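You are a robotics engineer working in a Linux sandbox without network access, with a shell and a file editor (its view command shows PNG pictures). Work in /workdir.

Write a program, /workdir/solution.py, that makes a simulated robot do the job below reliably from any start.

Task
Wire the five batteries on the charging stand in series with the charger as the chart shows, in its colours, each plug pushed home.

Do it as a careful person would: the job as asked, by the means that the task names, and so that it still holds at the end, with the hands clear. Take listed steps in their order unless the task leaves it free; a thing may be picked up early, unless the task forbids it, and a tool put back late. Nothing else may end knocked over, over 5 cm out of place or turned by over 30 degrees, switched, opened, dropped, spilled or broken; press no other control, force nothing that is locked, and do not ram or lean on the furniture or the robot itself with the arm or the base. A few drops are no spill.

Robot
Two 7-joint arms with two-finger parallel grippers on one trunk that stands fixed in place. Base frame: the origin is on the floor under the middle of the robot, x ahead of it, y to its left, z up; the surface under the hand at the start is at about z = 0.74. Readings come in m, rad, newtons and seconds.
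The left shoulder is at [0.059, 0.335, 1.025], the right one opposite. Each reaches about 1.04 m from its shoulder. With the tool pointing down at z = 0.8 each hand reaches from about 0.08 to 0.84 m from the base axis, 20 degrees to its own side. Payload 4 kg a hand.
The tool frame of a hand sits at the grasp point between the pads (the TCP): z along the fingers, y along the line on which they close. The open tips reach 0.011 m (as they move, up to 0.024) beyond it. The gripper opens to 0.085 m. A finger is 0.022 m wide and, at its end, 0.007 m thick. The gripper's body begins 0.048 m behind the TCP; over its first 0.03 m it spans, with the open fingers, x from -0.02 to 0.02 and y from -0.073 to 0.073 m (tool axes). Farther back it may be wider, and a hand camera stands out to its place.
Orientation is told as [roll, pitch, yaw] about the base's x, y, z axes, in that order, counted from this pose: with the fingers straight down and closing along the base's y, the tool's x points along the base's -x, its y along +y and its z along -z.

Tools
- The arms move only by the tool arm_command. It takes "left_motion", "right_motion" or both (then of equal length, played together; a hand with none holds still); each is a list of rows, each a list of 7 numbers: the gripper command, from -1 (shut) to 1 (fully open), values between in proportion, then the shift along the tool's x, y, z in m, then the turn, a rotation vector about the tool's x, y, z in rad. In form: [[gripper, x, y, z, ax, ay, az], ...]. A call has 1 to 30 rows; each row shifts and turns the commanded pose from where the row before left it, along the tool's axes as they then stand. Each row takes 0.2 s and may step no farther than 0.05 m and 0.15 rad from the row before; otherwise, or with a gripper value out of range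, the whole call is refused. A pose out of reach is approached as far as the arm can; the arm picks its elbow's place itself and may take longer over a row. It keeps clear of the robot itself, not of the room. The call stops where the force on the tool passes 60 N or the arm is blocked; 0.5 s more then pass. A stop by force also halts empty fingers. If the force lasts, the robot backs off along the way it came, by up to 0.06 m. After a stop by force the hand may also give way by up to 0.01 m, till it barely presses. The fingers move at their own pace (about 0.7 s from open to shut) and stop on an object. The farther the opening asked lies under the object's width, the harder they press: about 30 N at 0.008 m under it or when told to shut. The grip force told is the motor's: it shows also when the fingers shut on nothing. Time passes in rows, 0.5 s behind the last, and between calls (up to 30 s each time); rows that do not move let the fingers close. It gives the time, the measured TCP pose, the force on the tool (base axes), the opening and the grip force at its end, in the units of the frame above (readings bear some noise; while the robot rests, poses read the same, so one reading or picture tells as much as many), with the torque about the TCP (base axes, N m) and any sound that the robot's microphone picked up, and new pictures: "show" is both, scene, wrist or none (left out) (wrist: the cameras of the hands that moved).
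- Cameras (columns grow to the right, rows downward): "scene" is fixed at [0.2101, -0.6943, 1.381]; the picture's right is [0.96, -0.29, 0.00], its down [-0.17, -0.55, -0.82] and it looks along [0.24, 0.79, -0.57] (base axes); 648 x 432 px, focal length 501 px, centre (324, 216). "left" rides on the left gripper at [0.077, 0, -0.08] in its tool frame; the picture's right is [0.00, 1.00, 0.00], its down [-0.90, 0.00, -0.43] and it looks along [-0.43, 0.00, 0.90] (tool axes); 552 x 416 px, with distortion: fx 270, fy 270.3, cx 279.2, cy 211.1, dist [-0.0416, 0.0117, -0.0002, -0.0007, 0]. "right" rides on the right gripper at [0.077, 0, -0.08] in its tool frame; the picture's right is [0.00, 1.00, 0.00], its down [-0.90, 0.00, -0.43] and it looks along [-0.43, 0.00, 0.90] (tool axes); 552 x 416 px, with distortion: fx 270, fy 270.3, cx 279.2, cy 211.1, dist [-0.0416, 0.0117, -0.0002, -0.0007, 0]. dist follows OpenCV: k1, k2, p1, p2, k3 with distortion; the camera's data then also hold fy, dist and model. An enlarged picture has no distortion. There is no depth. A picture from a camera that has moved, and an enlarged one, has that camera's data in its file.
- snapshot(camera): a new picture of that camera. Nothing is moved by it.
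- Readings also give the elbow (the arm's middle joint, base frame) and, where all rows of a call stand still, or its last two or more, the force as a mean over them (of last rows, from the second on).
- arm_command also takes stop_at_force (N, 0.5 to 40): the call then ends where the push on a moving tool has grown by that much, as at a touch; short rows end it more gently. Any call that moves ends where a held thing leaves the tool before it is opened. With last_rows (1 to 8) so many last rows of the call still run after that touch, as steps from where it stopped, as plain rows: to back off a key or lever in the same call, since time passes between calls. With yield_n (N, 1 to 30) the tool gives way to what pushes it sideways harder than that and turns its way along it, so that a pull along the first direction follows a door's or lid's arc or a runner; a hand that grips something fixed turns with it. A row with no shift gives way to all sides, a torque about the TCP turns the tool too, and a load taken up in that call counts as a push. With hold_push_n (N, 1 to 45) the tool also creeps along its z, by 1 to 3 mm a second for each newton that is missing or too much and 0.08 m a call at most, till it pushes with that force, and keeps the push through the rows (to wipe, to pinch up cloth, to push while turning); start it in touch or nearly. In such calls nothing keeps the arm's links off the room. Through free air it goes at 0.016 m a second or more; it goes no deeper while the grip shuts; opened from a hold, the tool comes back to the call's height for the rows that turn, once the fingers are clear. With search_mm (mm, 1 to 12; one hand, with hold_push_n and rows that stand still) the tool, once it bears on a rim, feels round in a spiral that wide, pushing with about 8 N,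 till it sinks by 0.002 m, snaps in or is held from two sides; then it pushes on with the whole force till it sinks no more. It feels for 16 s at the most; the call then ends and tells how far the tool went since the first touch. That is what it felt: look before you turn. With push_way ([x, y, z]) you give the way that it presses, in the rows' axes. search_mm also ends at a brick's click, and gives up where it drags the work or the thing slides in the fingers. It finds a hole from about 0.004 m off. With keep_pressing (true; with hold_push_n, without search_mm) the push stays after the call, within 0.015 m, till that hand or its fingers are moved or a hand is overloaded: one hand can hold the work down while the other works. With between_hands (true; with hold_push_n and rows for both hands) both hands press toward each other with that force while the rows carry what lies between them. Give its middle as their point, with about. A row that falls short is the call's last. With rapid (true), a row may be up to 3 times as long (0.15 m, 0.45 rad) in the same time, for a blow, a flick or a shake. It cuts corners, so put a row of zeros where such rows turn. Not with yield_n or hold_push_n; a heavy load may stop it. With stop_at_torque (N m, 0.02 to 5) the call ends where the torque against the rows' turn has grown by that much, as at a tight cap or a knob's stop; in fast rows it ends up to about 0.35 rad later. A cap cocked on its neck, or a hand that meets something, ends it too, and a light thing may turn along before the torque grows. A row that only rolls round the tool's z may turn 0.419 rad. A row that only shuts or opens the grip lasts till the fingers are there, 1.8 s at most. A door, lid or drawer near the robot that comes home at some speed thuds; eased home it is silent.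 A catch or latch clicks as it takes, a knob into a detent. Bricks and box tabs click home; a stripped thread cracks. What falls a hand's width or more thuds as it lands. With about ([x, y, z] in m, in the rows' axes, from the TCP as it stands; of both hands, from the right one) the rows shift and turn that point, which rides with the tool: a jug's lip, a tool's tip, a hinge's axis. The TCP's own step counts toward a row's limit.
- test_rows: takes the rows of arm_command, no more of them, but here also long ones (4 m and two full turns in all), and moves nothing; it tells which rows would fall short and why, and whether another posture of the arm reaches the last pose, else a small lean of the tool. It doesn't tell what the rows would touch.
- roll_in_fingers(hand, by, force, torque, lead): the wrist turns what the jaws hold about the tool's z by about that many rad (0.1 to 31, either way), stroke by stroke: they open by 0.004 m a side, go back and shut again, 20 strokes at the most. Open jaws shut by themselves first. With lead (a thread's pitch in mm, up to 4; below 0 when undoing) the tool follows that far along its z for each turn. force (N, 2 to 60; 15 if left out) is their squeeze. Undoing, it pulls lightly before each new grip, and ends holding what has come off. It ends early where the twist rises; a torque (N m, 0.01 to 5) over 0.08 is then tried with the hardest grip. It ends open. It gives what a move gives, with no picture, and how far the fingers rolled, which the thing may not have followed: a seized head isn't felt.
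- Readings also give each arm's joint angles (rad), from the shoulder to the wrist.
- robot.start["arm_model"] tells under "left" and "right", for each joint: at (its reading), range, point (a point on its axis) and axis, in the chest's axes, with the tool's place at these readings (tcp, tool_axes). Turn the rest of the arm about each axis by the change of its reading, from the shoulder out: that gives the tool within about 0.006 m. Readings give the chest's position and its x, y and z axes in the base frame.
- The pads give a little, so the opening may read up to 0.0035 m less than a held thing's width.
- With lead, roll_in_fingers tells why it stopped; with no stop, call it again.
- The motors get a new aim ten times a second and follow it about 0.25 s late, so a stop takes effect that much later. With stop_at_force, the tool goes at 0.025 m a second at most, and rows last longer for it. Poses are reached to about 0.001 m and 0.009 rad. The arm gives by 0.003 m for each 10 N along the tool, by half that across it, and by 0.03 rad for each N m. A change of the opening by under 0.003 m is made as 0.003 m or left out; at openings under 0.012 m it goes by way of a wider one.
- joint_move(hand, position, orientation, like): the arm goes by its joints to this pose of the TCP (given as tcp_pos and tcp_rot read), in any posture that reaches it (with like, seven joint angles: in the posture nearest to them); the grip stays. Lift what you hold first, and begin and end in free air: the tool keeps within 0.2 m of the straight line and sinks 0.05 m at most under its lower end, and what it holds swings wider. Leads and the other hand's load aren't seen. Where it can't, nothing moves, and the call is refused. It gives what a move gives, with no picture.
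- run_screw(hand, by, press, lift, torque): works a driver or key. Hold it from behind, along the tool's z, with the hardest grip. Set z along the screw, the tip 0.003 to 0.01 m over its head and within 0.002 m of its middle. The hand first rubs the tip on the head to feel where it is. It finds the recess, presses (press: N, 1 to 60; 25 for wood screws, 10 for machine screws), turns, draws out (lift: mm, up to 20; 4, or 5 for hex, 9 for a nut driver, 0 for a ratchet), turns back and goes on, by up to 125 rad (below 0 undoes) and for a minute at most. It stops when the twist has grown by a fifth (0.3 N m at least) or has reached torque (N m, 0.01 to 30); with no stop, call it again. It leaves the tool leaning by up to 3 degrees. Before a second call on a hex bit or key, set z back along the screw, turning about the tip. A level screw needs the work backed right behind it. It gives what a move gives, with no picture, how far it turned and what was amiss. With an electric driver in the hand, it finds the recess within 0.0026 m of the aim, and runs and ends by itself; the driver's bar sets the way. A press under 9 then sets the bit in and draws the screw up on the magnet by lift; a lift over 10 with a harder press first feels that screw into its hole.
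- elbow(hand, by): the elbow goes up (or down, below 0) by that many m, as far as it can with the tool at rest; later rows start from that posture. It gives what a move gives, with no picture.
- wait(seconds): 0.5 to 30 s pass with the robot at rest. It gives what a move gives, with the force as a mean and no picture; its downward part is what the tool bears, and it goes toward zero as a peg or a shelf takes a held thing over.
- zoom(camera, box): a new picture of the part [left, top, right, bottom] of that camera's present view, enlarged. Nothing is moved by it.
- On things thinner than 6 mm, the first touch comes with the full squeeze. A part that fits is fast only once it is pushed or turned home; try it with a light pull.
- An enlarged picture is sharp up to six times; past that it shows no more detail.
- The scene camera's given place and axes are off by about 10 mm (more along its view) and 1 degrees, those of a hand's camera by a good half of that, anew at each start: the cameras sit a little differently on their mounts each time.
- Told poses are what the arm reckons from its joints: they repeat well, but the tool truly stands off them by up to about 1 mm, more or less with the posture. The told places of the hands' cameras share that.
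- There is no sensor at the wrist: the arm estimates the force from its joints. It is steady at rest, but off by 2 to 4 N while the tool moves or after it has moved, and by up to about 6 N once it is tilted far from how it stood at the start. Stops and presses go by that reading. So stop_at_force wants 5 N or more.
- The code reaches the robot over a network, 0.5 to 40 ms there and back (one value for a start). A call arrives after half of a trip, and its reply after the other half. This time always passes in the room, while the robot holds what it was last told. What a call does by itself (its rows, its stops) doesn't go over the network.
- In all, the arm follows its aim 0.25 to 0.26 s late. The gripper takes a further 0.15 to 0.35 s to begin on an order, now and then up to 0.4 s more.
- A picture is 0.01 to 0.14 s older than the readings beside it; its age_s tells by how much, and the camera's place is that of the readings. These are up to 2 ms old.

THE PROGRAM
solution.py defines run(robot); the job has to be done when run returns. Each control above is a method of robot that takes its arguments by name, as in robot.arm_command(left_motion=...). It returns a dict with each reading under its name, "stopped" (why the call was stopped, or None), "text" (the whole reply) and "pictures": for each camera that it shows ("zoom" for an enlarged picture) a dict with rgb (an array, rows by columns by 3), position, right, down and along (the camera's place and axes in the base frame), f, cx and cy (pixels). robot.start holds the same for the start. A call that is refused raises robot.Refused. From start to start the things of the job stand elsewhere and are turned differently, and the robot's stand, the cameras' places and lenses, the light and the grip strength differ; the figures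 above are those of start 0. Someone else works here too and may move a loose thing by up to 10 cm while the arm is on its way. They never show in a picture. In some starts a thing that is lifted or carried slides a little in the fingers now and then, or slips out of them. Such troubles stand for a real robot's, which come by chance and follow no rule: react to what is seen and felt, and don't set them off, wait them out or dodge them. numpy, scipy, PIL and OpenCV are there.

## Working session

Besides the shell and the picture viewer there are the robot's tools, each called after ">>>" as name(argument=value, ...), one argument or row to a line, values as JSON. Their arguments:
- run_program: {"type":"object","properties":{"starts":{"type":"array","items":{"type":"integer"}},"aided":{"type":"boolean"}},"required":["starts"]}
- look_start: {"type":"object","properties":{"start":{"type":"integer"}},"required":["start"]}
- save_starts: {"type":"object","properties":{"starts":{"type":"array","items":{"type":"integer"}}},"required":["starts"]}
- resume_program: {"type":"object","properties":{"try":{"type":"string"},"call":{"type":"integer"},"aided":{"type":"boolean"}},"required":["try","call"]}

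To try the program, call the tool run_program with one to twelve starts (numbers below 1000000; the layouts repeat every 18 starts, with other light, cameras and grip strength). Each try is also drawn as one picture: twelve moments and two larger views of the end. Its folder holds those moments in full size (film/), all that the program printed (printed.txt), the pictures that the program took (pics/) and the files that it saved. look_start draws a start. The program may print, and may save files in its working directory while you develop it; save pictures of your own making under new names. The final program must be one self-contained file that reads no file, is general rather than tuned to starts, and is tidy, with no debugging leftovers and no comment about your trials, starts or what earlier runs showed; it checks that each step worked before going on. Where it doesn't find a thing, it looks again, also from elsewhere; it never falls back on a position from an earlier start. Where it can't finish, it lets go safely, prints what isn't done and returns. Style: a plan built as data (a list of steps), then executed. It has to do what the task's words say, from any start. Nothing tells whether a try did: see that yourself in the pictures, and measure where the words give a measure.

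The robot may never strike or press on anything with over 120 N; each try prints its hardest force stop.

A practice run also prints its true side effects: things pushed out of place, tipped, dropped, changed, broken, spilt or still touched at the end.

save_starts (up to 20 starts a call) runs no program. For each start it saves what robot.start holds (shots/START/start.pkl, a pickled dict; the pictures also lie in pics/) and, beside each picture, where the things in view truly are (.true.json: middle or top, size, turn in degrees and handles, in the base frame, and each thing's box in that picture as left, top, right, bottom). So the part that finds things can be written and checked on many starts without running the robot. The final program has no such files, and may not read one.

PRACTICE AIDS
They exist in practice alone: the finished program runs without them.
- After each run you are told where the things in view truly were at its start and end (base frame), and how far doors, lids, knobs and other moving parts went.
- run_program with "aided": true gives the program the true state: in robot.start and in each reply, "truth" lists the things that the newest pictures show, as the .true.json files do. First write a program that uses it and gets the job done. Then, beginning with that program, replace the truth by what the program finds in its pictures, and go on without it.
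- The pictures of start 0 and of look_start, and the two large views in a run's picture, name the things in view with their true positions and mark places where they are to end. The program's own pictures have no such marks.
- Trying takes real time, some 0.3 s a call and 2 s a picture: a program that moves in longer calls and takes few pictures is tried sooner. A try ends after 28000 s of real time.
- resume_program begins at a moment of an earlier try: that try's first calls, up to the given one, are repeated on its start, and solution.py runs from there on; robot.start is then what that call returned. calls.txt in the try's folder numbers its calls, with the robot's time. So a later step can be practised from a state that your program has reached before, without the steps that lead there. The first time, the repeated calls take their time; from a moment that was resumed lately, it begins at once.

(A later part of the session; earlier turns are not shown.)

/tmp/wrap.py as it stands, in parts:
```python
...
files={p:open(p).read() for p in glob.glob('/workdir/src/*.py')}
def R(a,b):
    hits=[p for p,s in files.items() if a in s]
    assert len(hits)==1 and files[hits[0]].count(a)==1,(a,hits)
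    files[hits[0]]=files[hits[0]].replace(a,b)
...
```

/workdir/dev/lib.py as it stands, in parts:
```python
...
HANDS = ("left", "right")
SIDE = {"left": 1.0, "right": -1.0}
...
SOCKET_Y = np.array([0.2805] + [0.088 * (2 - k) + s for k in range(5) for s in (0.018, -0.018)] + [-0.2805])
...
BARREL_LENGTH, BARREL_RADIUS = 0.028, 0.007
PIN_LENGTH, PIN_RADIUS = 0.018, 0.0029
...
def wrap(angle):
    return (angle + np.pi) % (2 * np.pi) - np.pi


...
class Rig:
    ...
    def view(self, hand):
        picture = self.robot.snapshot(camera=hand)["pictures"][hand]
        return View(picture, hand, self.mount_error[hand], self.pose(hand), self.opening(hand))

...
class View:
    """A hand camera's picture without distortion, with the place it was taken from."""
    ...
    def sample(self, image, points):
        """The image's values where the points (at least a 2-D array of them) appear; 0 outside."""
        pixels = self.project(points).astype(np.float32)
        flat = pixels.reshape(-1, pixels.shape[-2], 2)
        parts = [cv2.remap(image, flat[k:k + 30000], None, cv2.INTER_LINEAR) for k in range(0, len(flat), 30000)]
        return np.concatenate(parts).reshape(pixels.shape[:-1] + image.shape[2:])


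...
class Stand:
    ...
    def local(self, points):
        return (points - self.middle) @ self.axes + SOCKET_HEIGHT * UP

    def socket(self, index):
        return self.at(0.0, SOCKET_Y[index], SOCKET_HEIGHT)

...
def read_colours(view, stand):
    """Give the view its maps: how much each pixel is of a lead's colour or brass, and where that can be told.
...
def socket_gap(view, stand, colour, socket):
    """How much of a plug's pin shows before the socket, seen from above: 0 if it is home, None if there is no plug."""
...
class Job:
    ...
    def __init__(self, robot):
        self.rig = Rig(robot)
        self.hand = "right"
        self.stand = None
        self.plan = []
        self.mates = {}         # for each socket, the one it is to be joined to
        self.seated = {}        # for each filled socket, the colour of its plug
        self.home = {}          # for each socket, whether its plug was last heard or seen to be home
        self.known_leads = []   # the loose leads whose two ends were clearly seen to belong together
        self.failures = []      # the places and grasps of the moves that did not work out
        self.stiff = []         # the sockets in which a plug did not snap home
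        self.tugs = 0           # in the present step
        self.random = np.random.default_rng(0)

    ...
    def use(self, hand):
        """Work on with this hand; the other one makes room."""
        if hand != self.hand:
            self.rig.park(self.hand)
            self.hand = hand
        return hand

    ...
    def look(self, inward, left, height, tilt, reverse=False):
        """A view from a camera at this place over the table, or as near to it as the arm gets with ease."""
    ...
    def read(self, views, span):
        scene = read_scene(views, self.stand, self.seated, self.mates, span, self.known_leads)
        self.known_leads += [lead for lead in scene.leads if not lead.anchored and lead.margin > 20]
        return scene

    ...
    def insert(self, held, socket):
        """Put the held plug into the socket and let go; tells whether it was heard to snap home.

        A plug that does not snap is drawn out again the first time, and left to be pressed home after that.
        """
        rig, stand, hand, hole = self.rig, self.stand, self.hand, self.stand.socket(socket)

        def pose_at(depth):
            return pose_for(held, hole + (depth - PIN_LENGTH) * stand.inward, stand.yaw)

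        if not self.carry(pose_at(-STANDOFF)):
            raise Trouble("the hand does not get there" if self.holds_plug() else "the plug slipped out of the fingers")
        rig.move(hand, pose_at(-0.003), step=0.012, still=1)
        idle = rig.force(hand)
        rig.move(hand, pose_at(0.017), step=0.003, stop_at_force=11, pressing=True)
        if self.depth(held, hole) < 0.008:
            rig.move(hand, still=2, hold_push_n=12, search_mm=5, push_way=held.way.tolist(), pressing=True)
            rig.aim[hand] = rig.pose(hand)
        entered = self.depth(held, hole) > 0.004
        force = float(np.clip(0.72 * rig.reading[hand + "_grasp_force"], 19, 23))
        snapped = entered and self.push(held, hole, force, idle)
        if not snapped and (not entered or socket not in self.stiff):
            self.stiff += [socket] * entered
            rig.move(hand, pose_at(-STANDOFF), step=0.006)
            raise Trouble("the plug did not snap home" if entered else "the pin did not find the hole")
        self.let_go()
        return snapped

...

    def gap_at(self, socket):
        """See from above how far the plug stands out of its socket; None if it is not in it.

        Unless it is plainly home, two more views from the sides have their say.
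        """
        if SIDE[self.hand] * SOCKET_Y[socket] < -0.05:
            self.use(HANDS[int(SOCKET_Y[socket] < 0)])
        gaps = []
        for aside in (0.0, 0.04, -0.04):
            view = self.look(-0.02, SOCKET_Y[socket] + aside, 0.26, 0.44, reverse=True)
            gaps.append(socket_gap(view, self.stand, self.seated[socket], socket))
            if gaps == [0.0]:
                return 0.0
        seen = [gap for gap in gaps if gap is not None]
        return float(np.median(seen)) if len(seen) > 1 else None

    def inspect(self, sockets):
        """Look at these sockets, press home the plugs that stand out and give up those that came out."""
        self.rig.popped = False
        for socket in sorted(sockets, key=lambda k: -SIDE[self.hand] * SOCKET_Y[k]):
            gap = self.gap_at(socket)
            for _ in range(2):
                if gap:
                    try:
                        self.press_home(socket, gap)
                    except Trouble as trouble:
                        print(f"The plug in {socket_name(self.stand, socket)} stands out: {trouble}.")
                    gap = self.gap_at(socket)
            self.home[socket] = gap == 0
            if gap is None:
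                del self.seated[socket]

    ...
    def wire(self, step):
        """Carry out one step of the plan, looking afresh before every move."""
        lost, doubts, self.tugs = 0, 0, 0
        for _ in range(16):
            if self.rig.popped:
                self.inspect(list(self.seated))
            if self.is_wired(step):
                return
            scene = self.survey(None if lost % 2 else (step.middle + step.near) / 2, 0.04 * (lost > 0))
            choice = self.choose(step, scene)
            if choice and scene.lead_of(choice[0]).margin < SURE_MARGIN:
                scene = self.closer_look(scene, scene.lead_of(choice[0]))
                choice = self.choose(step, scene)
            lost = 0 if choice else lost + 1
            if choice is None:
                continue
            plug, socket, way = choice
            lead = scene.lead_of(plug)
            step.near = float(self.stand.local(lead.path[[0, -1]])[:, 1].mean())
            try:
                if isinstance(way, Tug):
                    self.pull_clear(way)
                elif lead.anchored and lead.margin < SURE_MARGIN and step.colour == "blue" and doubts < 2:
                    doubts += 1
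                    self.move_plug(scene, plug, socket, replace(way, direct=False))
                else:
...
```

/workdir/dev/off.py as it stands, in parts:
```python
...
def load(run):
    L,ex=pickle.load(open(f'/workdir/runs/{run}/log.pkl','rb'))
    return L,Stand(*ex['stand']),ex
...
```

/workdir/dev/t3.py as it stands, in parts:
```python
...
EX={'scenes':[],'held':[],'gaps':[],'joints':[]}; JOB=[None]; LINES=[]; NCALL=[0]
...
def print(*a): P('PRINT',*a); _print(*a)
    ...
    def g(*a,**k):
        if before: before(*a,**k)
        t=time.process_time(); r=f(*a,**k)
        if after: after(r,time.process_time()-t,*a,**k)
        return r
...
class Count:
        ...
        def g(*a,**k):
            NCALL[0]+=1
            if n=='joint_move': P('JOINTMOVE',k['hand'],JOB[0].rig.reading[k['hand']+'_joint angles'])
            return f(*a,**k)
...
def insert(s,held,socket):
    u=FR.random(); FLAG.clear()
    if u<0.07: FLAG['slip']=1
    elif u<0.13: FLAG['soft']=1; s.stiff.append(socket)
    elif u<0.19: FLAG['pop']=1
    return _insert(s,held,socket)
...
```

```bash
cd /workdir; for k in 0 1 2 3 4 5 6 7; do echo "== $k"; grep "ODD\|PRINT\|PRESSED\|LAID\|JOINTMOVE\|none\|snap False\|SEARCH\| gap \|pop\|thud\|TUG" runs/020_start$k/log.txt | grep -v " gap .* 0.0$\|All twelve" | sed 's/SEARCH.*/SEARCH/; s/pinch.*cost/cost/' | cut -c1-130; done
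```

```text
== 0
[ 125s c78 v25] PRINT inject pop 0.012
[ 226s c138 v37]   ODD r err [-0.4  0.4  3. ] F [-0.9 -1.9  3.1] op 0.0239 gf 0.7   [0.86, 1.019, -0.712, 1.552, 1.33, 0.956, 1.24
[ 229s c140 v37]   ODD r err [ 0.9 -0.2 -3.5] F [-0.1 -3.2 -3.1] op 0.0137 gf 29.7   [0.848, 0.981, -0.752, 1.574, 1.306, 0.984, 1
[ 232s c141 v37] PRINT inject slide [-0.0042  0.      0.0014] 0.073
[ 251s c154 v37]   ODD r err [-1.6  0.2  2.7] F [-1.3 -1.5 -1.3] op 0.0851 gf 0.0   [-0.96, 0.37, -0.665, 1.431, 0.229, 1.419, 2.2
[ 284s c171 v41] SEARCH
[ 284s c171 v41] PRINT inject soft
[ 287s c174 v41] inserted snap False
[ 293s c176 v42] gap 2 blue 7.0
[ 295s c178 v43] gap 2 blue 7.7
[ 296s c180 v44] gap 2 blue 7.4
[ 314s c192 v44] PRESSED 2
[ 379s c229 v53] PRINT inject slide [-0.0016 -0.     -0.0002] 0.119
[ 399s c246 v56] PRINT inject moved
[ 410s c249 v57] PRINT The black plug for minus of the charger: the plug is no longer where it was seen. Looking again.
[ 421s c256 v60] TUG 2.3s bla(0.379,-0.096,0.747 y42 p0 s0.67) -> 11 right cov 0.0 cost 1.64
[ 461s c271 v63] TUG 1.3s bla(0.432,-0.239,0.747 y54 p0 s0.54) -> 9 right cov None cost 0.94
[ 502s c289 v67]   ODD r err [-2.5 -2.6 12.7] F [-1.  -0.3  1.6] op 0.0209 gf 0.1 stopped in row 5 (right hand): the force on the 
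[ 503s c290 v67]   ODD r err [-2.2 -2.1 12.7] F [-0.4  0.  -0.2] op 0.0209 gf 0.0 stopped in row 3 (right hand): the force on the 
[ 505s c292 v67] PRINT The black plug for minus of battery 5: something is in the way of the fingers. Looking again.
[ 514s c298 v70] TUG 1.7s bla(0.458,-0.221,0.747 y40 p0 s0.66) -> 9 right cov None cost 0.80
[ 542s c312 v73] TUG 2.1s bla(0.439,-0.209,0.747 y28 p0 s0.66) -> 11 right cov None cost 0.97
[ 572s c326 v76] TUG 2.0s bla(0.416,-0.250,0.749 y3 p6 s0.66) -> 9 left cov None cost 0.71
[ 612s c342 v79] PRINT inject moved
[ 619s c344 v80] PRINT The black plug for minus of the charger: the plug is no longer where it was seen. Looking again.
[ 685s c382 v88] PRINT inject slide [-0.004  0.    -0.   ] 0.02
[ 710s c402 v91] PRINT inject moved
[ 717s c404 v92] PRINT The red plug for plus of the charger: the plug is no longer where it was seen. Looking again.
[ 723s c410 v95] TUG 1.9s red(0.429,0.241,0.747 y8 p0 s0.84) -> 0 right cov None cost 0.49
[ 822s c459 v103] PRINT inject soft
[ 826s c462 v103] inserted snap False
[ 827s c464 v104] gap 1 red 6.2
[ 829s c466 v105] gap 1 red 7.4
[ 831s c468 v106] gap 1 red 7.5
[ 847s c478 v106] PRESSED 1
[ 862s c490 v112] gap 4 blue 10.7
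[ 863s c492 v113] gap 4 blue 11.1
[ 865s c494 v114] gap 4 blue 10.6
[ 908s c540 v114] PRESSED 4
== 1
[ 166s c110 v32] TUG 1.6s blu(0.569,-0.097,0.747 y-4 p0 s0.69) -> 5 left cov None cost 2.21
[ 290s c179 v44] SEARCH
[ 325s c203 v48] PRINT inject slide [ 0.0024  0.     -0.0028] 0.066
[ 342s c207 v48] SEARCH
[ 342s c207 v48] PRINT inject soft
[ 345s c210 v48] inserted snap False
[ 347s c212 v49] gap 8 blue 12.3
[ 349s c214 v50] gap 8 blue 10.8
[ 350s c216 v51] gap 8 blue None
[ 367s c228 v51] PRESSED 8
[ 374s c230 v52] gap 8 blue 12.7
[ 375s c232 v53] gap 8 blue 10.8
[ 377s c234 v54] gap 8 blue None
[ 394s c246 v54] PRESSED 8
[ 400s c248 v55] gap 8 blue 12.4
[ 401s c250 v56] gap 8 blue 10.9
[ 403s c252 v57] gap 8 blue None
[ 412s c258 v60] CHOICE none
[ 429s c271 v66] CHOICE none
[ 448s c278 v69] CHOICE none
[ 466s c291 v75] CHOICE none
[ 483s c298 v78] CHOICE none
[ 500s c311 v84] CHOICE none
[ 517s c318 v87] CHOICE none
[ 534s c331 v93] CHOICE none
[ 551s c338 v96] CHOICE none
[ 568s c351 v102] CHOICE none
[ 585s c358 v105] TUG 0.5s blu(0.564,0.051,0.796 y142 p-38 s0.62) -> 10 right cov None cost 4.67
[ 592s c362 v107] CHOICE none
[ 612s c375 v113] CHOICE none
[ 627s c382 v116] CHOICE none
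[ 644s c395 v122] CHOICE none
[ 660s c402 v125] CHOICE none
[ 669s c408 v128] CHOICE none
[ 799s c489 v146] TUG 2.1s red(0.492,0.081,0.747 y-61 p-3 s0.69) -> 1 left cov 0.0 cost 1.52
[ 885s c540 v159] gap 8 blue None
[ 886s c542 v160] gap 8 blue None
[ 888s c544 v161] gap 8 blue None
[ 931s c575 v170] TUG 1.4s blu(0.561,-0.172,0.747 y28 p0 s0.81) -> 8 right cov None cost 1.78
[ 983s c597 v174] PRINT inject slide [-0.0035 -0.      0.0021] -0.079
== 2
[   3s c2 v0] JOINTMOVE right [1.798, -0.644, 1.696, 1.475, 0.634, 1.576, 1.869]
[  28s c16 v6]   ODD r err [1.7 0.7 2.7] F [-1.  -0.8  1.5] op 0.0853 gf 0.0   [0.415, 0.305, -0.377, 2.082, 1.002, 0.579, 1.569]
[ 100s c55 v21] SEARCH
[ 106s c62 v21] PRINT inject pop 0.04
[ 108s c63 v21]   ODD l err [0.6 0.2 0.4] F [-2.1  0.   1.8] op 0.0136 gf 28.9  heard: pop 
[ 116s c67 v22] gap 4 blue None
[ 118s c69 v23] gap 4 blue 9.1
[ 120s c71 v24] gap 4 blue None
[ 146s c84 v28] PRINT inject slide [-0.0041 -0.     -0.001 ] 0.018
[ 160s c88 v28] SEARCH
[ 171s c101 v31] TUG 1.4s blu(0.570,-0.146,0.749 y-1 p-20 s0.62) -> 4 right cov None cost 3.02
[ 197s c109 v31] PRINT The blue plug for minus of battery 2: the fingers did not shut on the cable. Looking again.
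[ 202s c115 v34] TUG 1.5s blu(0.571,-0.170,0.748 y-34 p-13 s0.68) -> 4 right cov None cost 2.92
[ 360s c204 v50] PRINT inject slide [-0.0008  0.     -0.0008] 0.094
[ 445s c253 v58] SEARCH
[ 483s c276 v62] SEARCH
[ 570s c337 v73] TUG 2.8s red(0.464,0.056,0.747 y13 p0 s0.76) -> 0 left cov 0.0 cost 0.67
[ 622s c359 v77] PRINT inject slide [-0.0047  0.      0.0001] -0.054
[ 631s c363 v77] SEARCH
== 3
[ 114s c72 v25] PRINT inject slide [-0.0026 -0.      0.002 ] 0.084
[ 147s c94 v29] PRINT inject slide [-0.004   0.      0.0022] -0.084
[ 156s c98 v29] SEARCH
[ 336s c228 v52] TUG 2.6s bla(0.463,-0.107,0.746 y16 p0 s0.75) -> 11 right cov 0.005 cost 0.78
[ 439s c280 v60] PRINT inject pop 0.012
[ 501s c320 v68] PRINT inject slide [ 0.0019 -0.      0.0024] 0.065
[ 507s c323 v68] PRINT inject soft
[ 510s c326 v68]   ODD l err [-3.3 -1.5 -0.2] F [ 0.2  1.  -0.4] op 0.0226 gf 0.0   [0.319, 0.456, 0.126, 1.852, -0.01, 0.602, -0.
[ 510s c326 v68] inserted snap False
[ 512s c328 v69] gap 1 red 8.9
[ 513s c330 v70] gap 1 red 9.8
[ 515s c332 v71] gap 1 red 9.9
[ 531s c343 v71] PRESSED 1
[ 564s c370 v84] gap 11 black 13.2
[ 566s c372 v85] gap 11 black 12.0
[ 568s c374 v86] gap 11 black 12.5
[ 611s c421 v86] PRESSED 11
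== 4
[   6s c3 v0] JOINTMOVE left [1.787, -0.635, 1.7, 1.484, 0.627, 1.562, 1.881]
[  16s c4 v0]   ODD l err [ 1.4 -1.5  2.5] F [ 0.9  0.6 -2. ] op 0.0852 gf 0.0   [0.459, 0.321, -0.616, 1.77, 0.644, 0.986, 1.77]
[ 127s c73 v25] PRINT inject slide [ 0.0015 -0.      0.0005] 0.117
[ 150s c77 v25] SEARCH
== 5
[ 111s c69 v26] PRINT inject moved
[ 118s c71 v27] PRINT The blue plug for minus of battery 2: the plug is no longer where it was seen. Looking again.
[ 181s c107 v35] PRINT inject slip
[ 183s c109 v35]   ODD r err [-0.1  0.2 -0.4] F [ 0.1  0.6 -1.1] op 0.0264 gf 0.0  heard: thud 
[ 194s c114 v35] LAID
[ 194s c114 v35] PRINT The blue plug for minus of battery 3: the plug slipped out of the fingers. Looking again.
[ 217s c127 v39] PRINT inject slide [ 0.0038 -0.     -0.0005] 0.081
[ 239s c131 v39] SEARCH
[ 244s c136 v39]   ODD r err [ 1.6 -0.4 -4. ] F [-0.3  1.3 -1.3] op 0.0235 gf 0.2   [-0.159, 0.719, -0.826, 1.723, 1.018, 0.822, 1
[ 260s c146 v43]   ODD r err [0.1 0.5 3. ] F [-2.2 -0.1  5.3] op 0.0235 gf 0.8   [0.038, 0.984, -0.756, 1.552, 0.99, 0.84, 2.087]
[ 262s c148 v43]   ODD r err [0.9 1.1 6.4] F [-2.8  0.1 20.6] op 0.0 gf 27.5   [0.03, 0.979, -0.763, 1.555, 0.988, 0.833, 2.096]
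[ 267s c150 v43]   ODD r err [ -0.6  -3.3 -13.3] F [-0.8  0.  -2.1] op 0.0229 gf 0.0   [0.005, 0.915, -0.805, 1.564, 0.929, 0.895,
[ 273s c151 v43] PRINT The blue plug for minus of battery 3: the plug did not come up freely with the fingers. Looking again.
[ 278s c157 v46] TUG 1.4s blu(0.613,-0.086,0.747 y12 p-8 s0.71) -> 5 right cov None cost 6.12
[ 302s c163 v46]   ODD r err [5.6 4.2 1.3] F [ 7.   9.  -0.1] op 0.0029 gf 37.1   [-0.089, 0.672, -0.253, 1.883, 0.271, 0.609, 0.1
[ 307s c165 v46]   ODD r err [-1.3  0.6 -4.4] F [ 4.1  6.4 -2.9] op 0.0224 gf 0.0 stopped in row 10 (right hand): the force on the
[ 311s c167 v46]   ODD r err [  3.7   9.2 -55.9] F [ 5.7  6.7 -5. ] op 0.0231 gf 0.0 stopped in row 13 (right hand): the force on 
[ 312s c168 v46]   ODD r err [  5.7  13.8 -45.1] F [ 6.5  7.5 -6.6] op 0.0229 gf 0.0 stopped in row 5 (right hand): the force on t
[ 317s c169 v46]   ODD r err [-2.5 -4.8  2.6] F [ 0.5  0.  -0.6] op 0.0229 gf 0.0   [-0.035, 0.67, -0.234, 1.838, 0.251, 0.668, 0.
[ 362s c187 v50] PRINT inject slide [0.001  0.     0.0022] 0.022
[ 371s c193 v50] PRINT inject pop 0.04
[ 373s c194 v50]   ODD r err [-0.8 -0.3 -0.2] F [ 0.2 -0.3 -0.9] op 0.0136 gf 36.6  heard: pop 
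[ 381s c202 v53] gap 5 blue None
[ 382s c204 v54] gap 5 blue None
[ 384s c206 v55] gap 5 blue None
[ 424s c223 v60] PRINT inject slide [0.0014 0.     0.0023] 0.044
[ 428s c225 v60]   ODD r err [-2.7  0.6 -1.1] F [-5.9 -0.5  0.2] op 0.0136 gf 37.1   [0.225, 0.759, -0.492, 1.784, 1.241, 0.592, 1
[ 446s c227 v60] SEARCH
== 6
[  90s c53 v21] PRINT inject soft
[  93s c56 v21] inserted snap False
[  96s c57 v21]   ODD l err [2.6 0.6 5. ] F [ 1.2  0.7 -1. ] op 0.0851 gf 0.1   [0.763, 1.323, -0.066, 0.035, 0.316, 1.95, 1.005]
[  99s c58 v21]   ODD l err [ 145.1 -615.3 -144.6] F [ 1.3  0.3 -0.3] op 0.0851 gf 0.0   [0.761, 1.306, -0.154, 0.024, 0.405, 1.97
[  99s c59 v21] JOINTMOVE left [0.761, 1.306, -0.154, 0.024, 0.405, 1.97, 1.012]
[ 108s c60 v21]   ODD l err [ 3.  -0.5  3.2] F [ 1.3 -0.9 -0.6] op 0.0851 gf 0.1   [1.248, 0.902, 0.908, 1.33, -0.536, 0.824, -0.4
[ 108s c61 v22] gap 6 blue 4.4
[ 110s c63 v23] gap 6 blue 4.9
[ 112s c65 v24] gap 6 blue 5.6
[ 129s c77 v24] PRESSED 6
[ 193s c114 v33] PRINT inject slide [0.0049 0.     0.0001] -0.059
[ 216s c118 v33] SEARCH
[ 221s c124 v33]   ODD l err [ 3.3 -2.4 -7. ] F [ 1.8  0.  -1.1] op 0.0227 gf 0.1   [0.555, 0.873, -0.265, 1.096, 0.422, 1.056, 2.
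[ 248s c138 v37] PRINT inject slide [ 0.0008 -0.      0.0012] 0.066
[ 262s c150 v37]   ODD r err [-0.7 -0.9  2.8] F [-0.2 -0.6  1.1] op 0.0227 gf 0.0   [-0.141, 0.801, -0.988, 1.669, 1.122, 0.949, 1
[ 286s c164 v41] PRINT inject slide [-0.0016 -0.      0.0016] -0.08
[ 354s c208 v49] PRINT inject slide [-0.0031  0.     -0.0019] -0.12
[ 376s c212 v49] SEARCH
[ 381s c218 v49] PRINT inject pop 0.012
[ 382s c219 v49]   ODD r err [3.9 0.4 2.9] F [-0.8  0.4  1.2] op 0.0141 gf 27.8   [-0.143, 0.983, -0.969, 1.497, 1.084, 1.065, 2.0
== 7
[ 188s c122 v33] PRINT inject pop 0.012
[ 251s c163 v41] SEARCH
[ 306s c200 v45]   ODD l err [ 3.  -0.9 -1.5] F [-1.   0.2 -1.2] op 0.0852 gf 0.0   [-0.728, 0.33, -0.321, 1.436, 0.105, 1.393, 2.
[ 346s c228 v52] TUG 1.9s bla(0.455,-0.189,0.747 y24 p0 s0.70) -> 11 right cov 0.0 cost 0.74
[ 488s c311 v67] PRINT inject moved
[ 496s c313 v68] PRINT The red plug for plus of battery 1: the plug is no longer where it was seen. Looking again.
[ 504s c319 v71] TUG 1.3s red(0.480,0.147,0.747 y-45 p0 s0.69) -> 1 left cov 0.0 cost 1.23
[ 577s c361 v81] gap 5 blue 10.4
[ 578s c363 v82] gap 5 blue 11.0
[ 580s c365 v83] gap 5 blue 11.8
[ 622s c413 v83] PRESSED 5
```

```bash
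cd /workdir; cat dev/o4.py; grep -n "" runs/020_start1/log.txt | sed -n '/inject slide \[ 0.0024/,/CHOICE none/p' | cut -c1-220 | head -50; python3 dev/o4.py 020_start1 48 49 50
```

```text
exec(open('/workdir/dev/off.py').read())
run=sys.argv[1]; L,stand,ex=load(run)
ims=[]
for n in map(int,sys.argv[2:]):
    im=View(*L[n]['args']).rgb.copy(); 
    if im.shape[1]>560: im=cv2.resize(im,None,fx=416/im.shape[0],fy=416/im.shape[0],interpolation=cv2.INTER_AREA)
    cv2.putText(im,str(n),(5,20),0,.7,(255,255,0),2); ims.append(im)
grid(ims,3)
77:[ 325s c203 v48] PRINT inject slide [ 0.0024  0.     -0.0028] 0.066
78:[ 330s c206 v48]   mv r err [-15.6  -0.2  -1.1] F [-1.5 -0.8  3. ] op 0.0139 gf 39.4 stopped in row 5 (right hand): the force on the tool changed by as muc  
79:[ 342s c207 v48]   mv r err [0. 0. 0.] F [-1.6 -0.9 -1.7] op 0.0139 gf 39.0 stopped in row 3 (right hand): it sank and bears again, or is held fro  
80:[ 342s c207 v48] SEARCH time: 342.4 / left_tcp_pos: [0.4403, 0.5389, 1.0584] / left_tcp_rot: [-0.002, 0.004, 1.201] / left_ft_force: [-0.6, 1.8, 2.5] / left_mean force: [-0.65, -0.06, 1.53] / left_wrist_torque: [-0.24
81:[ 342s c207 v48] PRINT inject soft
82:[ 343s c208 v48]   mv r err [0. 0. 0.] F [-1.5 -0.8 -1. ] op 0.0139 gf 38.6   
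83:[ 345s c210 v48] inserted snap False
84:[ 347s c212 v49] gap 8 blue 12.3
85:[ 349s c214 v50] gap 8 blue 10.8
86:[ 350s c216 v51] gap 8 blue None
87:[ 361s c220 v51]   mv r err [ 0.1  0.  -0.2] F [-2.3  0.   2.3] op 0.0 gf 31.0   
88:[ 361s c221 v51]   mv r err [ 0.1 -0.  -0. ] F [-1.3 -2.3  2.2] op 0.0 gf 30.8   
89:[ 362s c222 v51]   mv r err [ 0.9 -0.2  0. ] F [-0.6 -2.7  2.1] op 0.0 gf 31.6   
90:[ 363s c223 v51]   mv r err [ 0.8  0.1 -0.1] F [ 0.2 -2.3  2. ] op 0.0 gf 30.8   
91:[ 364s c224 v51]   mv r err [ 0.6 -0.4  0.2] F [-0.3 -1.5  2.1] op 0.0 gf 30.8   
92:[ 364s c225 v51]   mv r err [ 0.4 -0.1 -0.1] F [-0.1 -1.1  2.7] op 0.0 gf 31.3   
93:[ 365s c226 v51]   mv r err [0.  0.  0.1] F [ 0.  -1.1  2.8] op 0.0 gf 31.3   
94:[ 367s c228 v51] PRESSED 8
95:[ 374s c230 v52] gap 8 blue 12.7
96:[ 375s c232 v53] gap 8 blue 10.8
97:[ 377s c234 v54] gap 8 blue None
98:[ 387s c238 v54]   mv r err [-0.2  0.3 -0.2] F [ 0.6 -1.2  2.1] op 0.0 gf 31.1   
99:[ 388s c239 v54]   mv r err [-0.4 -0.1  0.1] F [-1.  -0.6  0.6] op 0.0 gf 30.5   
100:[ 388s c240 v54]   mv r err [-0.4 -0.3 -0.1] F [-1.7 -0.7 -0.3] op 0.0 gf 30.5   
101:[ 389s c241 v54]   mv r err [-0.1 -0.1 -0.1] F [-0.7 -1.   1.2] op 0.0 gf 31.1   
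102:[ 390s c242 v54]   mv r err [-0.3  0.3  0. ] F [ 1.1 -1.7  1.4] op 0.0 gf 31.1   
103:[ 391s c243 v54]   mv r err [-0.5  0.3 -0.4] F [-0.4 -2.   2.3] op 0.0 gf 30.6   
104:[ 391s c244 v54]   mv r err [0.  0.  0.2] F [-0.4 -2.   2.3] op 0.0 gf 31.1   
105:[ 394s c246 v54] PRESSED 8
106:[ 400s c248 v55] gap 8 blue 12.4
107:[ 401s c250 v56] gap 8 blue 10.9
108:[ 403s c252 v57] gap 8 blue None
109:[ 412s c258 v60] scene9 2.8s blu(0.570,-0.169,0.749 y1 p0 s0.85)-blu(0.533,-0.293,0.746 y-40 p-5 s0.82) m22 LONE ['bla(0.451,-0.195,0.746 y0 p0 s0.84)', '@8']
110:[ 412s c258 v60] CHOICE none
```

View /workdir/pics/m.png

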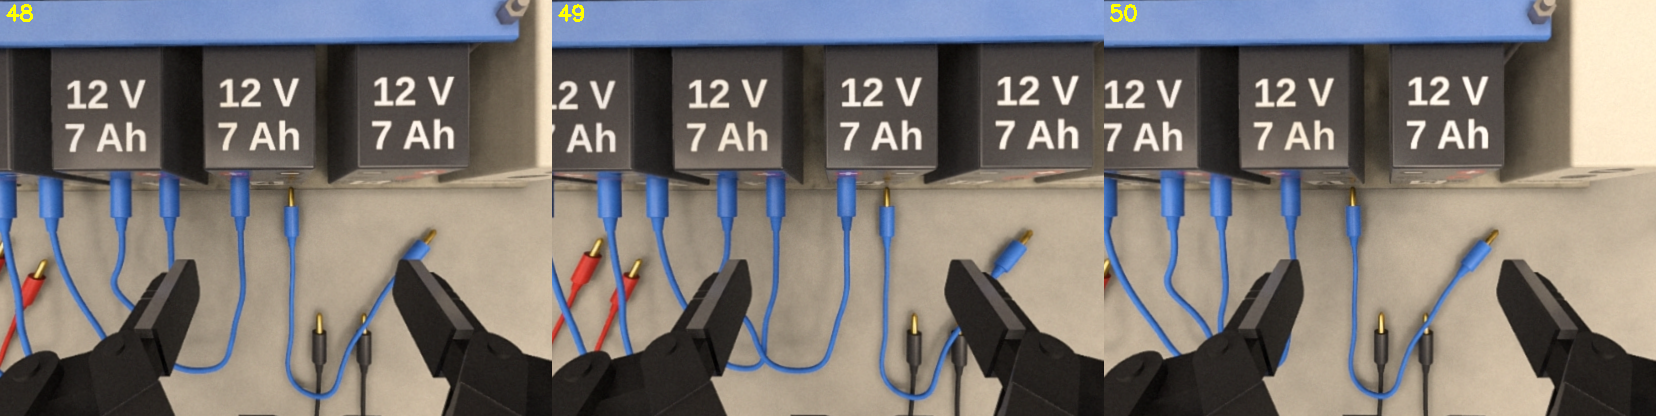

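```bash
cd /workdir; cat dev/off.py | head -30; cat > dev/o14.py <<'EOF'
exec(open('/workdir/dev/off.py').read())
import glob,collections
COL={0:'red',1:'red',9:'black',11:'black'}
def feats(view,stand,colour,socket):
    out, across = np.arange(-0.004, 0.054, 0.0005), np.arange(-0.004, 0.0041, 0.001)
    points = stand.socket(socket) - out[:, None, None] * stand.inward + across[:, None] * stand.left
    own, brass, other, known = np.moveaxis(view.sample(view.maps[colour], points), -1, 0)
    bare = 0.0005 * float(brass.max(1)[out < PIN_LENGTH].sum())
    gap = bare if bare > 0.001 else 0.0
    body = (out > gap + 0.004) & (out < gap + BARREL_LENGTH + 0.006)
    b2 = (out > gap + 0.004) & (out < gap + BARREL_LENGTH - 0.003)
    v=own+0.5*other
    return bare, v[body].sum(0).max()/max(known[body].sum(0).max(),1), v[b2].sum()/max(known[b2].sum(),1), known[b2].mean()
res=collections.defaultdict(list)
for d in sorted(glob.glob('/workdir/runs/01[678]_start*')):
    run=d.split('/')[-1]; L,stand,ex=load(run)
    for (ns,c,k) in ex['gaps'][-12:]:
        v=read_colours(View(*L[ns[0]]['args']),stand); y=stand.local(v.position)[1]
        for j in range(12):
            o=abs(SOCKET_Y[j]-y)
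            if o<0.1: res[(COL.get(j,'blue'),round(o/0.018)*18)].append(feats(v,stand,COL.get(j,'blue'),j))
for k in sorted(res):
    a=np.array(res[k]); print(k,len(a),'bare max %.4f  n>1mm %d'%(a[:,0].max(),(a[:,0]>0.001).sum()),'line min %.2f'%a[:,1].min(),'mean',np.percentile(a[:,2],[0,2,10,50]).round(2),'known',a[:,3].min().round(2))
L,stand,ex=load('020_start1')
for n in (48,49,50): v=read_colours(View(*L[n]['args']),stand); print(n,np.round(feats(v,stand,'blue',8),3))
EOF
python3 dev/o14.py
```

```text
import sys,pickle,time,json,glob; sys.path.insert(0,'/workdir/dev')
exec(''.join(open(f).read() for f in sorted(glob.glob('/workdir/src/*.py'))))
np.set_printoptions(precision=4,suppress=True,linewidth=170)
def load(run):
    L,ex=pickle.load(open(f'/workdir/runs/{run}/log.pkl','rb'))
    return L,Stand(*ex['stand']),ex
def mk(l,stand): return read_colours(View(*l['args']),stand)
BGR={'red':(255,160,0),'blue':(0,255,255),'black':(255,0,255)}
def draw(v,plugs=(),paths=(),s=1):
    im=cv2.resize(v.rgb,None,fx=s,fy=s,interpolation=cv2.INTER_CUBIC)
    P=lambda p:((v.project(np.array(p))+.5)*s-.5).round().astype(np.int32)
    for i,p in enumerate(paths): cv2.polylines(im,[P(p)],False,[(0,255,0),(255,255,0),(255,0,255),(255,255,255),(255,128,0),(0,0,0)][i%6],1)
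    for p in plugs:
        a=unit(np.cross(p.way,p.front-v.position))
        out=[p.front+p.way*x+a*y for x,y in[(-.038,.003),(-.028,.004),(-.028,.007),(0,.007),(0,.003),(.015,.003),(.018,.001),(.018,-.001),(.015,-.003),(0,-.003),(0,-.007),(-.028,-.007),(-.028,-.004),(-.038,-.003)]]
        cv2.polylines(im,[P(out)],True,BGR[p.colour],1)
        cv2.putText(im,'%.2f'%p.score,tuple(map(int,P(p.front+p.way*.03))),0,.4,(0,0,0),1)
    return im
def grid(ims,cols,f='/workdir/pics/m.png'):
    h=max(i.shape[0] for i in ims);w=max(i.shape[1] for i in ims)
    M=np.zeros((h*((len(ims)+cols-1)//cols),w*cols,3),np.uint8)
    for k,i in enumerate(ims): M[k//cols*h:k//cols*h+i.shape[0],k%cols*w:k%cols*w+i.shape[1]]=i
    cv2.imwrite(f,M[...,::-1])
def showmaps(v):
    m=v.maps; im=np.dstack([m['red'][...,0]+m['red'][...,1],m['black'][...,0]+m['red'][...,1],m['blue'][...,0]])
    im+=.15*(1-m['red'][...,3:])+.15*(1-m['black'][...,3:])
    return (np.clip(im,0,1)*255).astype(np.uint8)

def scene_of(L,stand,ex,si):
    sc=ex['scenes'][si]; views=[mk(L[n],stand) for n in sc['views']]
('black', 0) 58 bare max 0.0000  n>1mm 0 line min 0.76 mean [0.51 0.54 0.55 0.73] known 0.35
('black', 18) 2 bare max 0.0000  n>1mm 0 line min 0.95 mean [0.48 0.48 0.51 0.63] known 0.39
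('black', 36) 31 bare max 0.0000  n>1mm 0 line min 0.77 mean [0.58 0.59 0.61 0.71] known 0.36
('black', 54) 29 bare max 0.0000  n>1mm 0 line min 0.73 mean [0.46 0.47 0.59 0.68] known 0.35
('black', 72) 5 bare max 0.0000  n>1mm 0 line min 0.99 mean [0.61 0.62 0.67 0.83] known 0.36
('black', 90) 55 bare max 0.0000  n>1mm 0 line min 0.66 mean [0.42 0.51 0.59 0.8 ] known 0.35
('blue', 0) 236 bare max 0.0000  n>1mm 0 line min 0.96 mean [0.78 0.83 0.93 0.99] known 1.0
('blue', 18) 7 bare max 0.0000  n>1mm 0 line min 1.00 mean [0.96 0.96 0.96 0.98] known 1.0
('blue', 36) 241 bare max 0.0000  n>1mm 0 line min 0.98 mean [0.78 0.85 0.93 0.99] known 1.0
('blue', 54) 206 bare max 0.0000  n>1mm 0 line min 0.97 mean [0.78 0.86 0.95 0.99] known 1.0
('blue', 72) 14 bare max 0.0000  n>1mm 0 line min 1.00 mean [0.93 0.94 0.97 0.99] known 1.0
('blue', 90) 436 bare max 0.0000  n>1mm 0 line min 0.93 mean [0.77 0.84 0.95 0.99] known 1.0
('red', 0) 60 bare max 0.0000  n>1mm 0 line min 0.95 mean [0.8  0.84 0.93 0.95] known 1.0
('red', 36) 30 bare max 0.0000  n>1mm 0 line min 1.00 mean [0.88 0.9  0.92 0.94] known 1.0
('red', 72) 3 bare max 0.0000  n>1mm 0 line min 1.00 mean [0.92 0.92 0.92 0.93] known 1.0
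('red', 90) 87 bare max 0.0000  n>1mm 0 line min 1.00 mean [0.86 0.88 0.91 0.94] known 1.0
48 [0.012 0.853 0.624 1.   ]
49 [0.011 0.785 0.368 1.   ]
50 [0. 0. 0. 1.]
```

```bash
cd /workdir; cat > /tmp/e3.py <<'EOF'
exec(open('/tmp/wrap.py').read().split("R('''")[0])
s=files['/workdir/src/60_job.py']
a=s.index("    def gap_at(self, socket):"); b=s.index("    def inspect(self, sockets):")
s=s[:a]+'''    def gap_at(self, socket):
        """See how far the plug stands out of its socket; None if it is not in it.

        A plug that lies on the table below seems to be in the socket from one side at most.
        """
        if SIDE[self.hand] * SOCKET_Y[socket] < -0.05:
            self.use(HANDS[int(SOCKET_Y[socket] < 0)])
        views = [self.look(-0.02, SOCKET_Y[socket] + SIDE[self.hand] * aside, 0.26, 0.44, reverse=True)
                 for aside in (0.07, -0.04)]
        gaps = [socket_gap(view, self.stand, self.seated[socket], socket) for view in views]
        return None if None in gaps else max(gaps)

'''+s[b:]
files['/workdir/src/60_job.py']=s
R('''        self.rig.popped = False
        for socket in sorted(''','''        for socket in sorted(''')
R('''            if self.rig.popped:
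                self.inspect(list(self.seated))
''','''            if self.rig.popped:
                self.rig.popped = False
                self.inspect(list(self.seated))
''')
R('''            if choice is None:
                continue
''','''            if choice is None:
                self.inspect([k for k in step.sockets if k in self.seated and lost == 2])
                continue
''')
R('''            self.stiff += [socket] * entered
''','''            if entered:
                self.stiff.add(socket)
''')
R('''        self.stiff = []         #''','''        self.stiff = set()      #''')
R('''                self.inspect([k for k in step.sockets if k in self.seated and lost == 2])
''','''                if lost == 2:
                    self.inspect([k for k in step.sockets if k in self.seated])
''')
for p,s in files.items(): open(p,'w').write(s)
EOF
python3 /tmp/e3.py; sed -i 's/s.stiff.append(socket)/s.stiff.add(socket)/' dev/inj.py
cat > dev/cov.py <<'EOF'
# ---- line coverage
import sys
COV=set()
def _line(code,n):
    if code.co_filename.endswith('solution.py'): COV.add(n)
    return sys.monitoring.DISABLE
sys.monitoring.use_tool_id(1,'cov'); sys.monitoring.register_callback(1,sys.monitoring.events.LINE,_line); sys.monitoring.set_events(1,sys.monitoring.events.LINE)
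EX['cov']=COV
EOF
cat dev/t2.py dev/inj.py dev/cov.py > dev/t3.py; dev/build.sh t3; python3 -c "import runpy; g=runpy.run_path('solution.py'); print(g['run'], g['P'])"; cp dev/lib.py dev/lib_021.py; sed -n '/def wire/,/def do/p' src/60_job.py
```

```text
<function run at 0x7f7a4d3391c0> <function P at 0x7f7a4d338180>
    def wire(self, step):
        """Carry out one step of the plan, looking afresh before every move."""
        lost, doubts, self.tugs = 0, 0, 0
        for _ in range(16):
            if self.rig.popped:
                self.rig.popped = False
                self.inspect(list(self.seated))
            if self.is_wired(step):
                return
            scene = self.survey(None if lost % 2 else (step.middle + step.near) / 2, 0.04 * (lost > 0))
            choice = self.choose(step, scene)
            if choice and scene.lead_of(choice[0]).margin < SURE_MARGIN:
                scene = self.closer_look(scene, scene.lead_of(choice[0]))
                choice = self.choose(step, scene)
            lost = 0 if choice else lost + 1
            if choice is None:
                if lost == 2:
                    self.inspect([k for k in step.sockets if k in self.seated])
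                continue
            plug, socket, way = choice
            lead = scene.lead_of(plug)
            step.near = float(self.stand.local(lead.path[[0, -1]])[:, 1].mean())
            try:
                if isinstance(way, Tug):
                    self.pull_clear(way)
                elif lead.anchored and lead.margin < SURE_MARGIN and step.colour == "blue" and doubts < 2:
                    doubts += 1
                    self.move_plug(scene, plug, socket, replace(way, direct=False))
                else:
                    self.move_plug(scene, plug, socket, way)
            except Trouble as trouble:
                print(f"The {step.colour} plug for {socket_name(self.stand, socket)}: {trouble}. Looking again.")
                if isinstance(way, Grasp):
                    self.failures.append((plug.front, way))

    def do(self):
```

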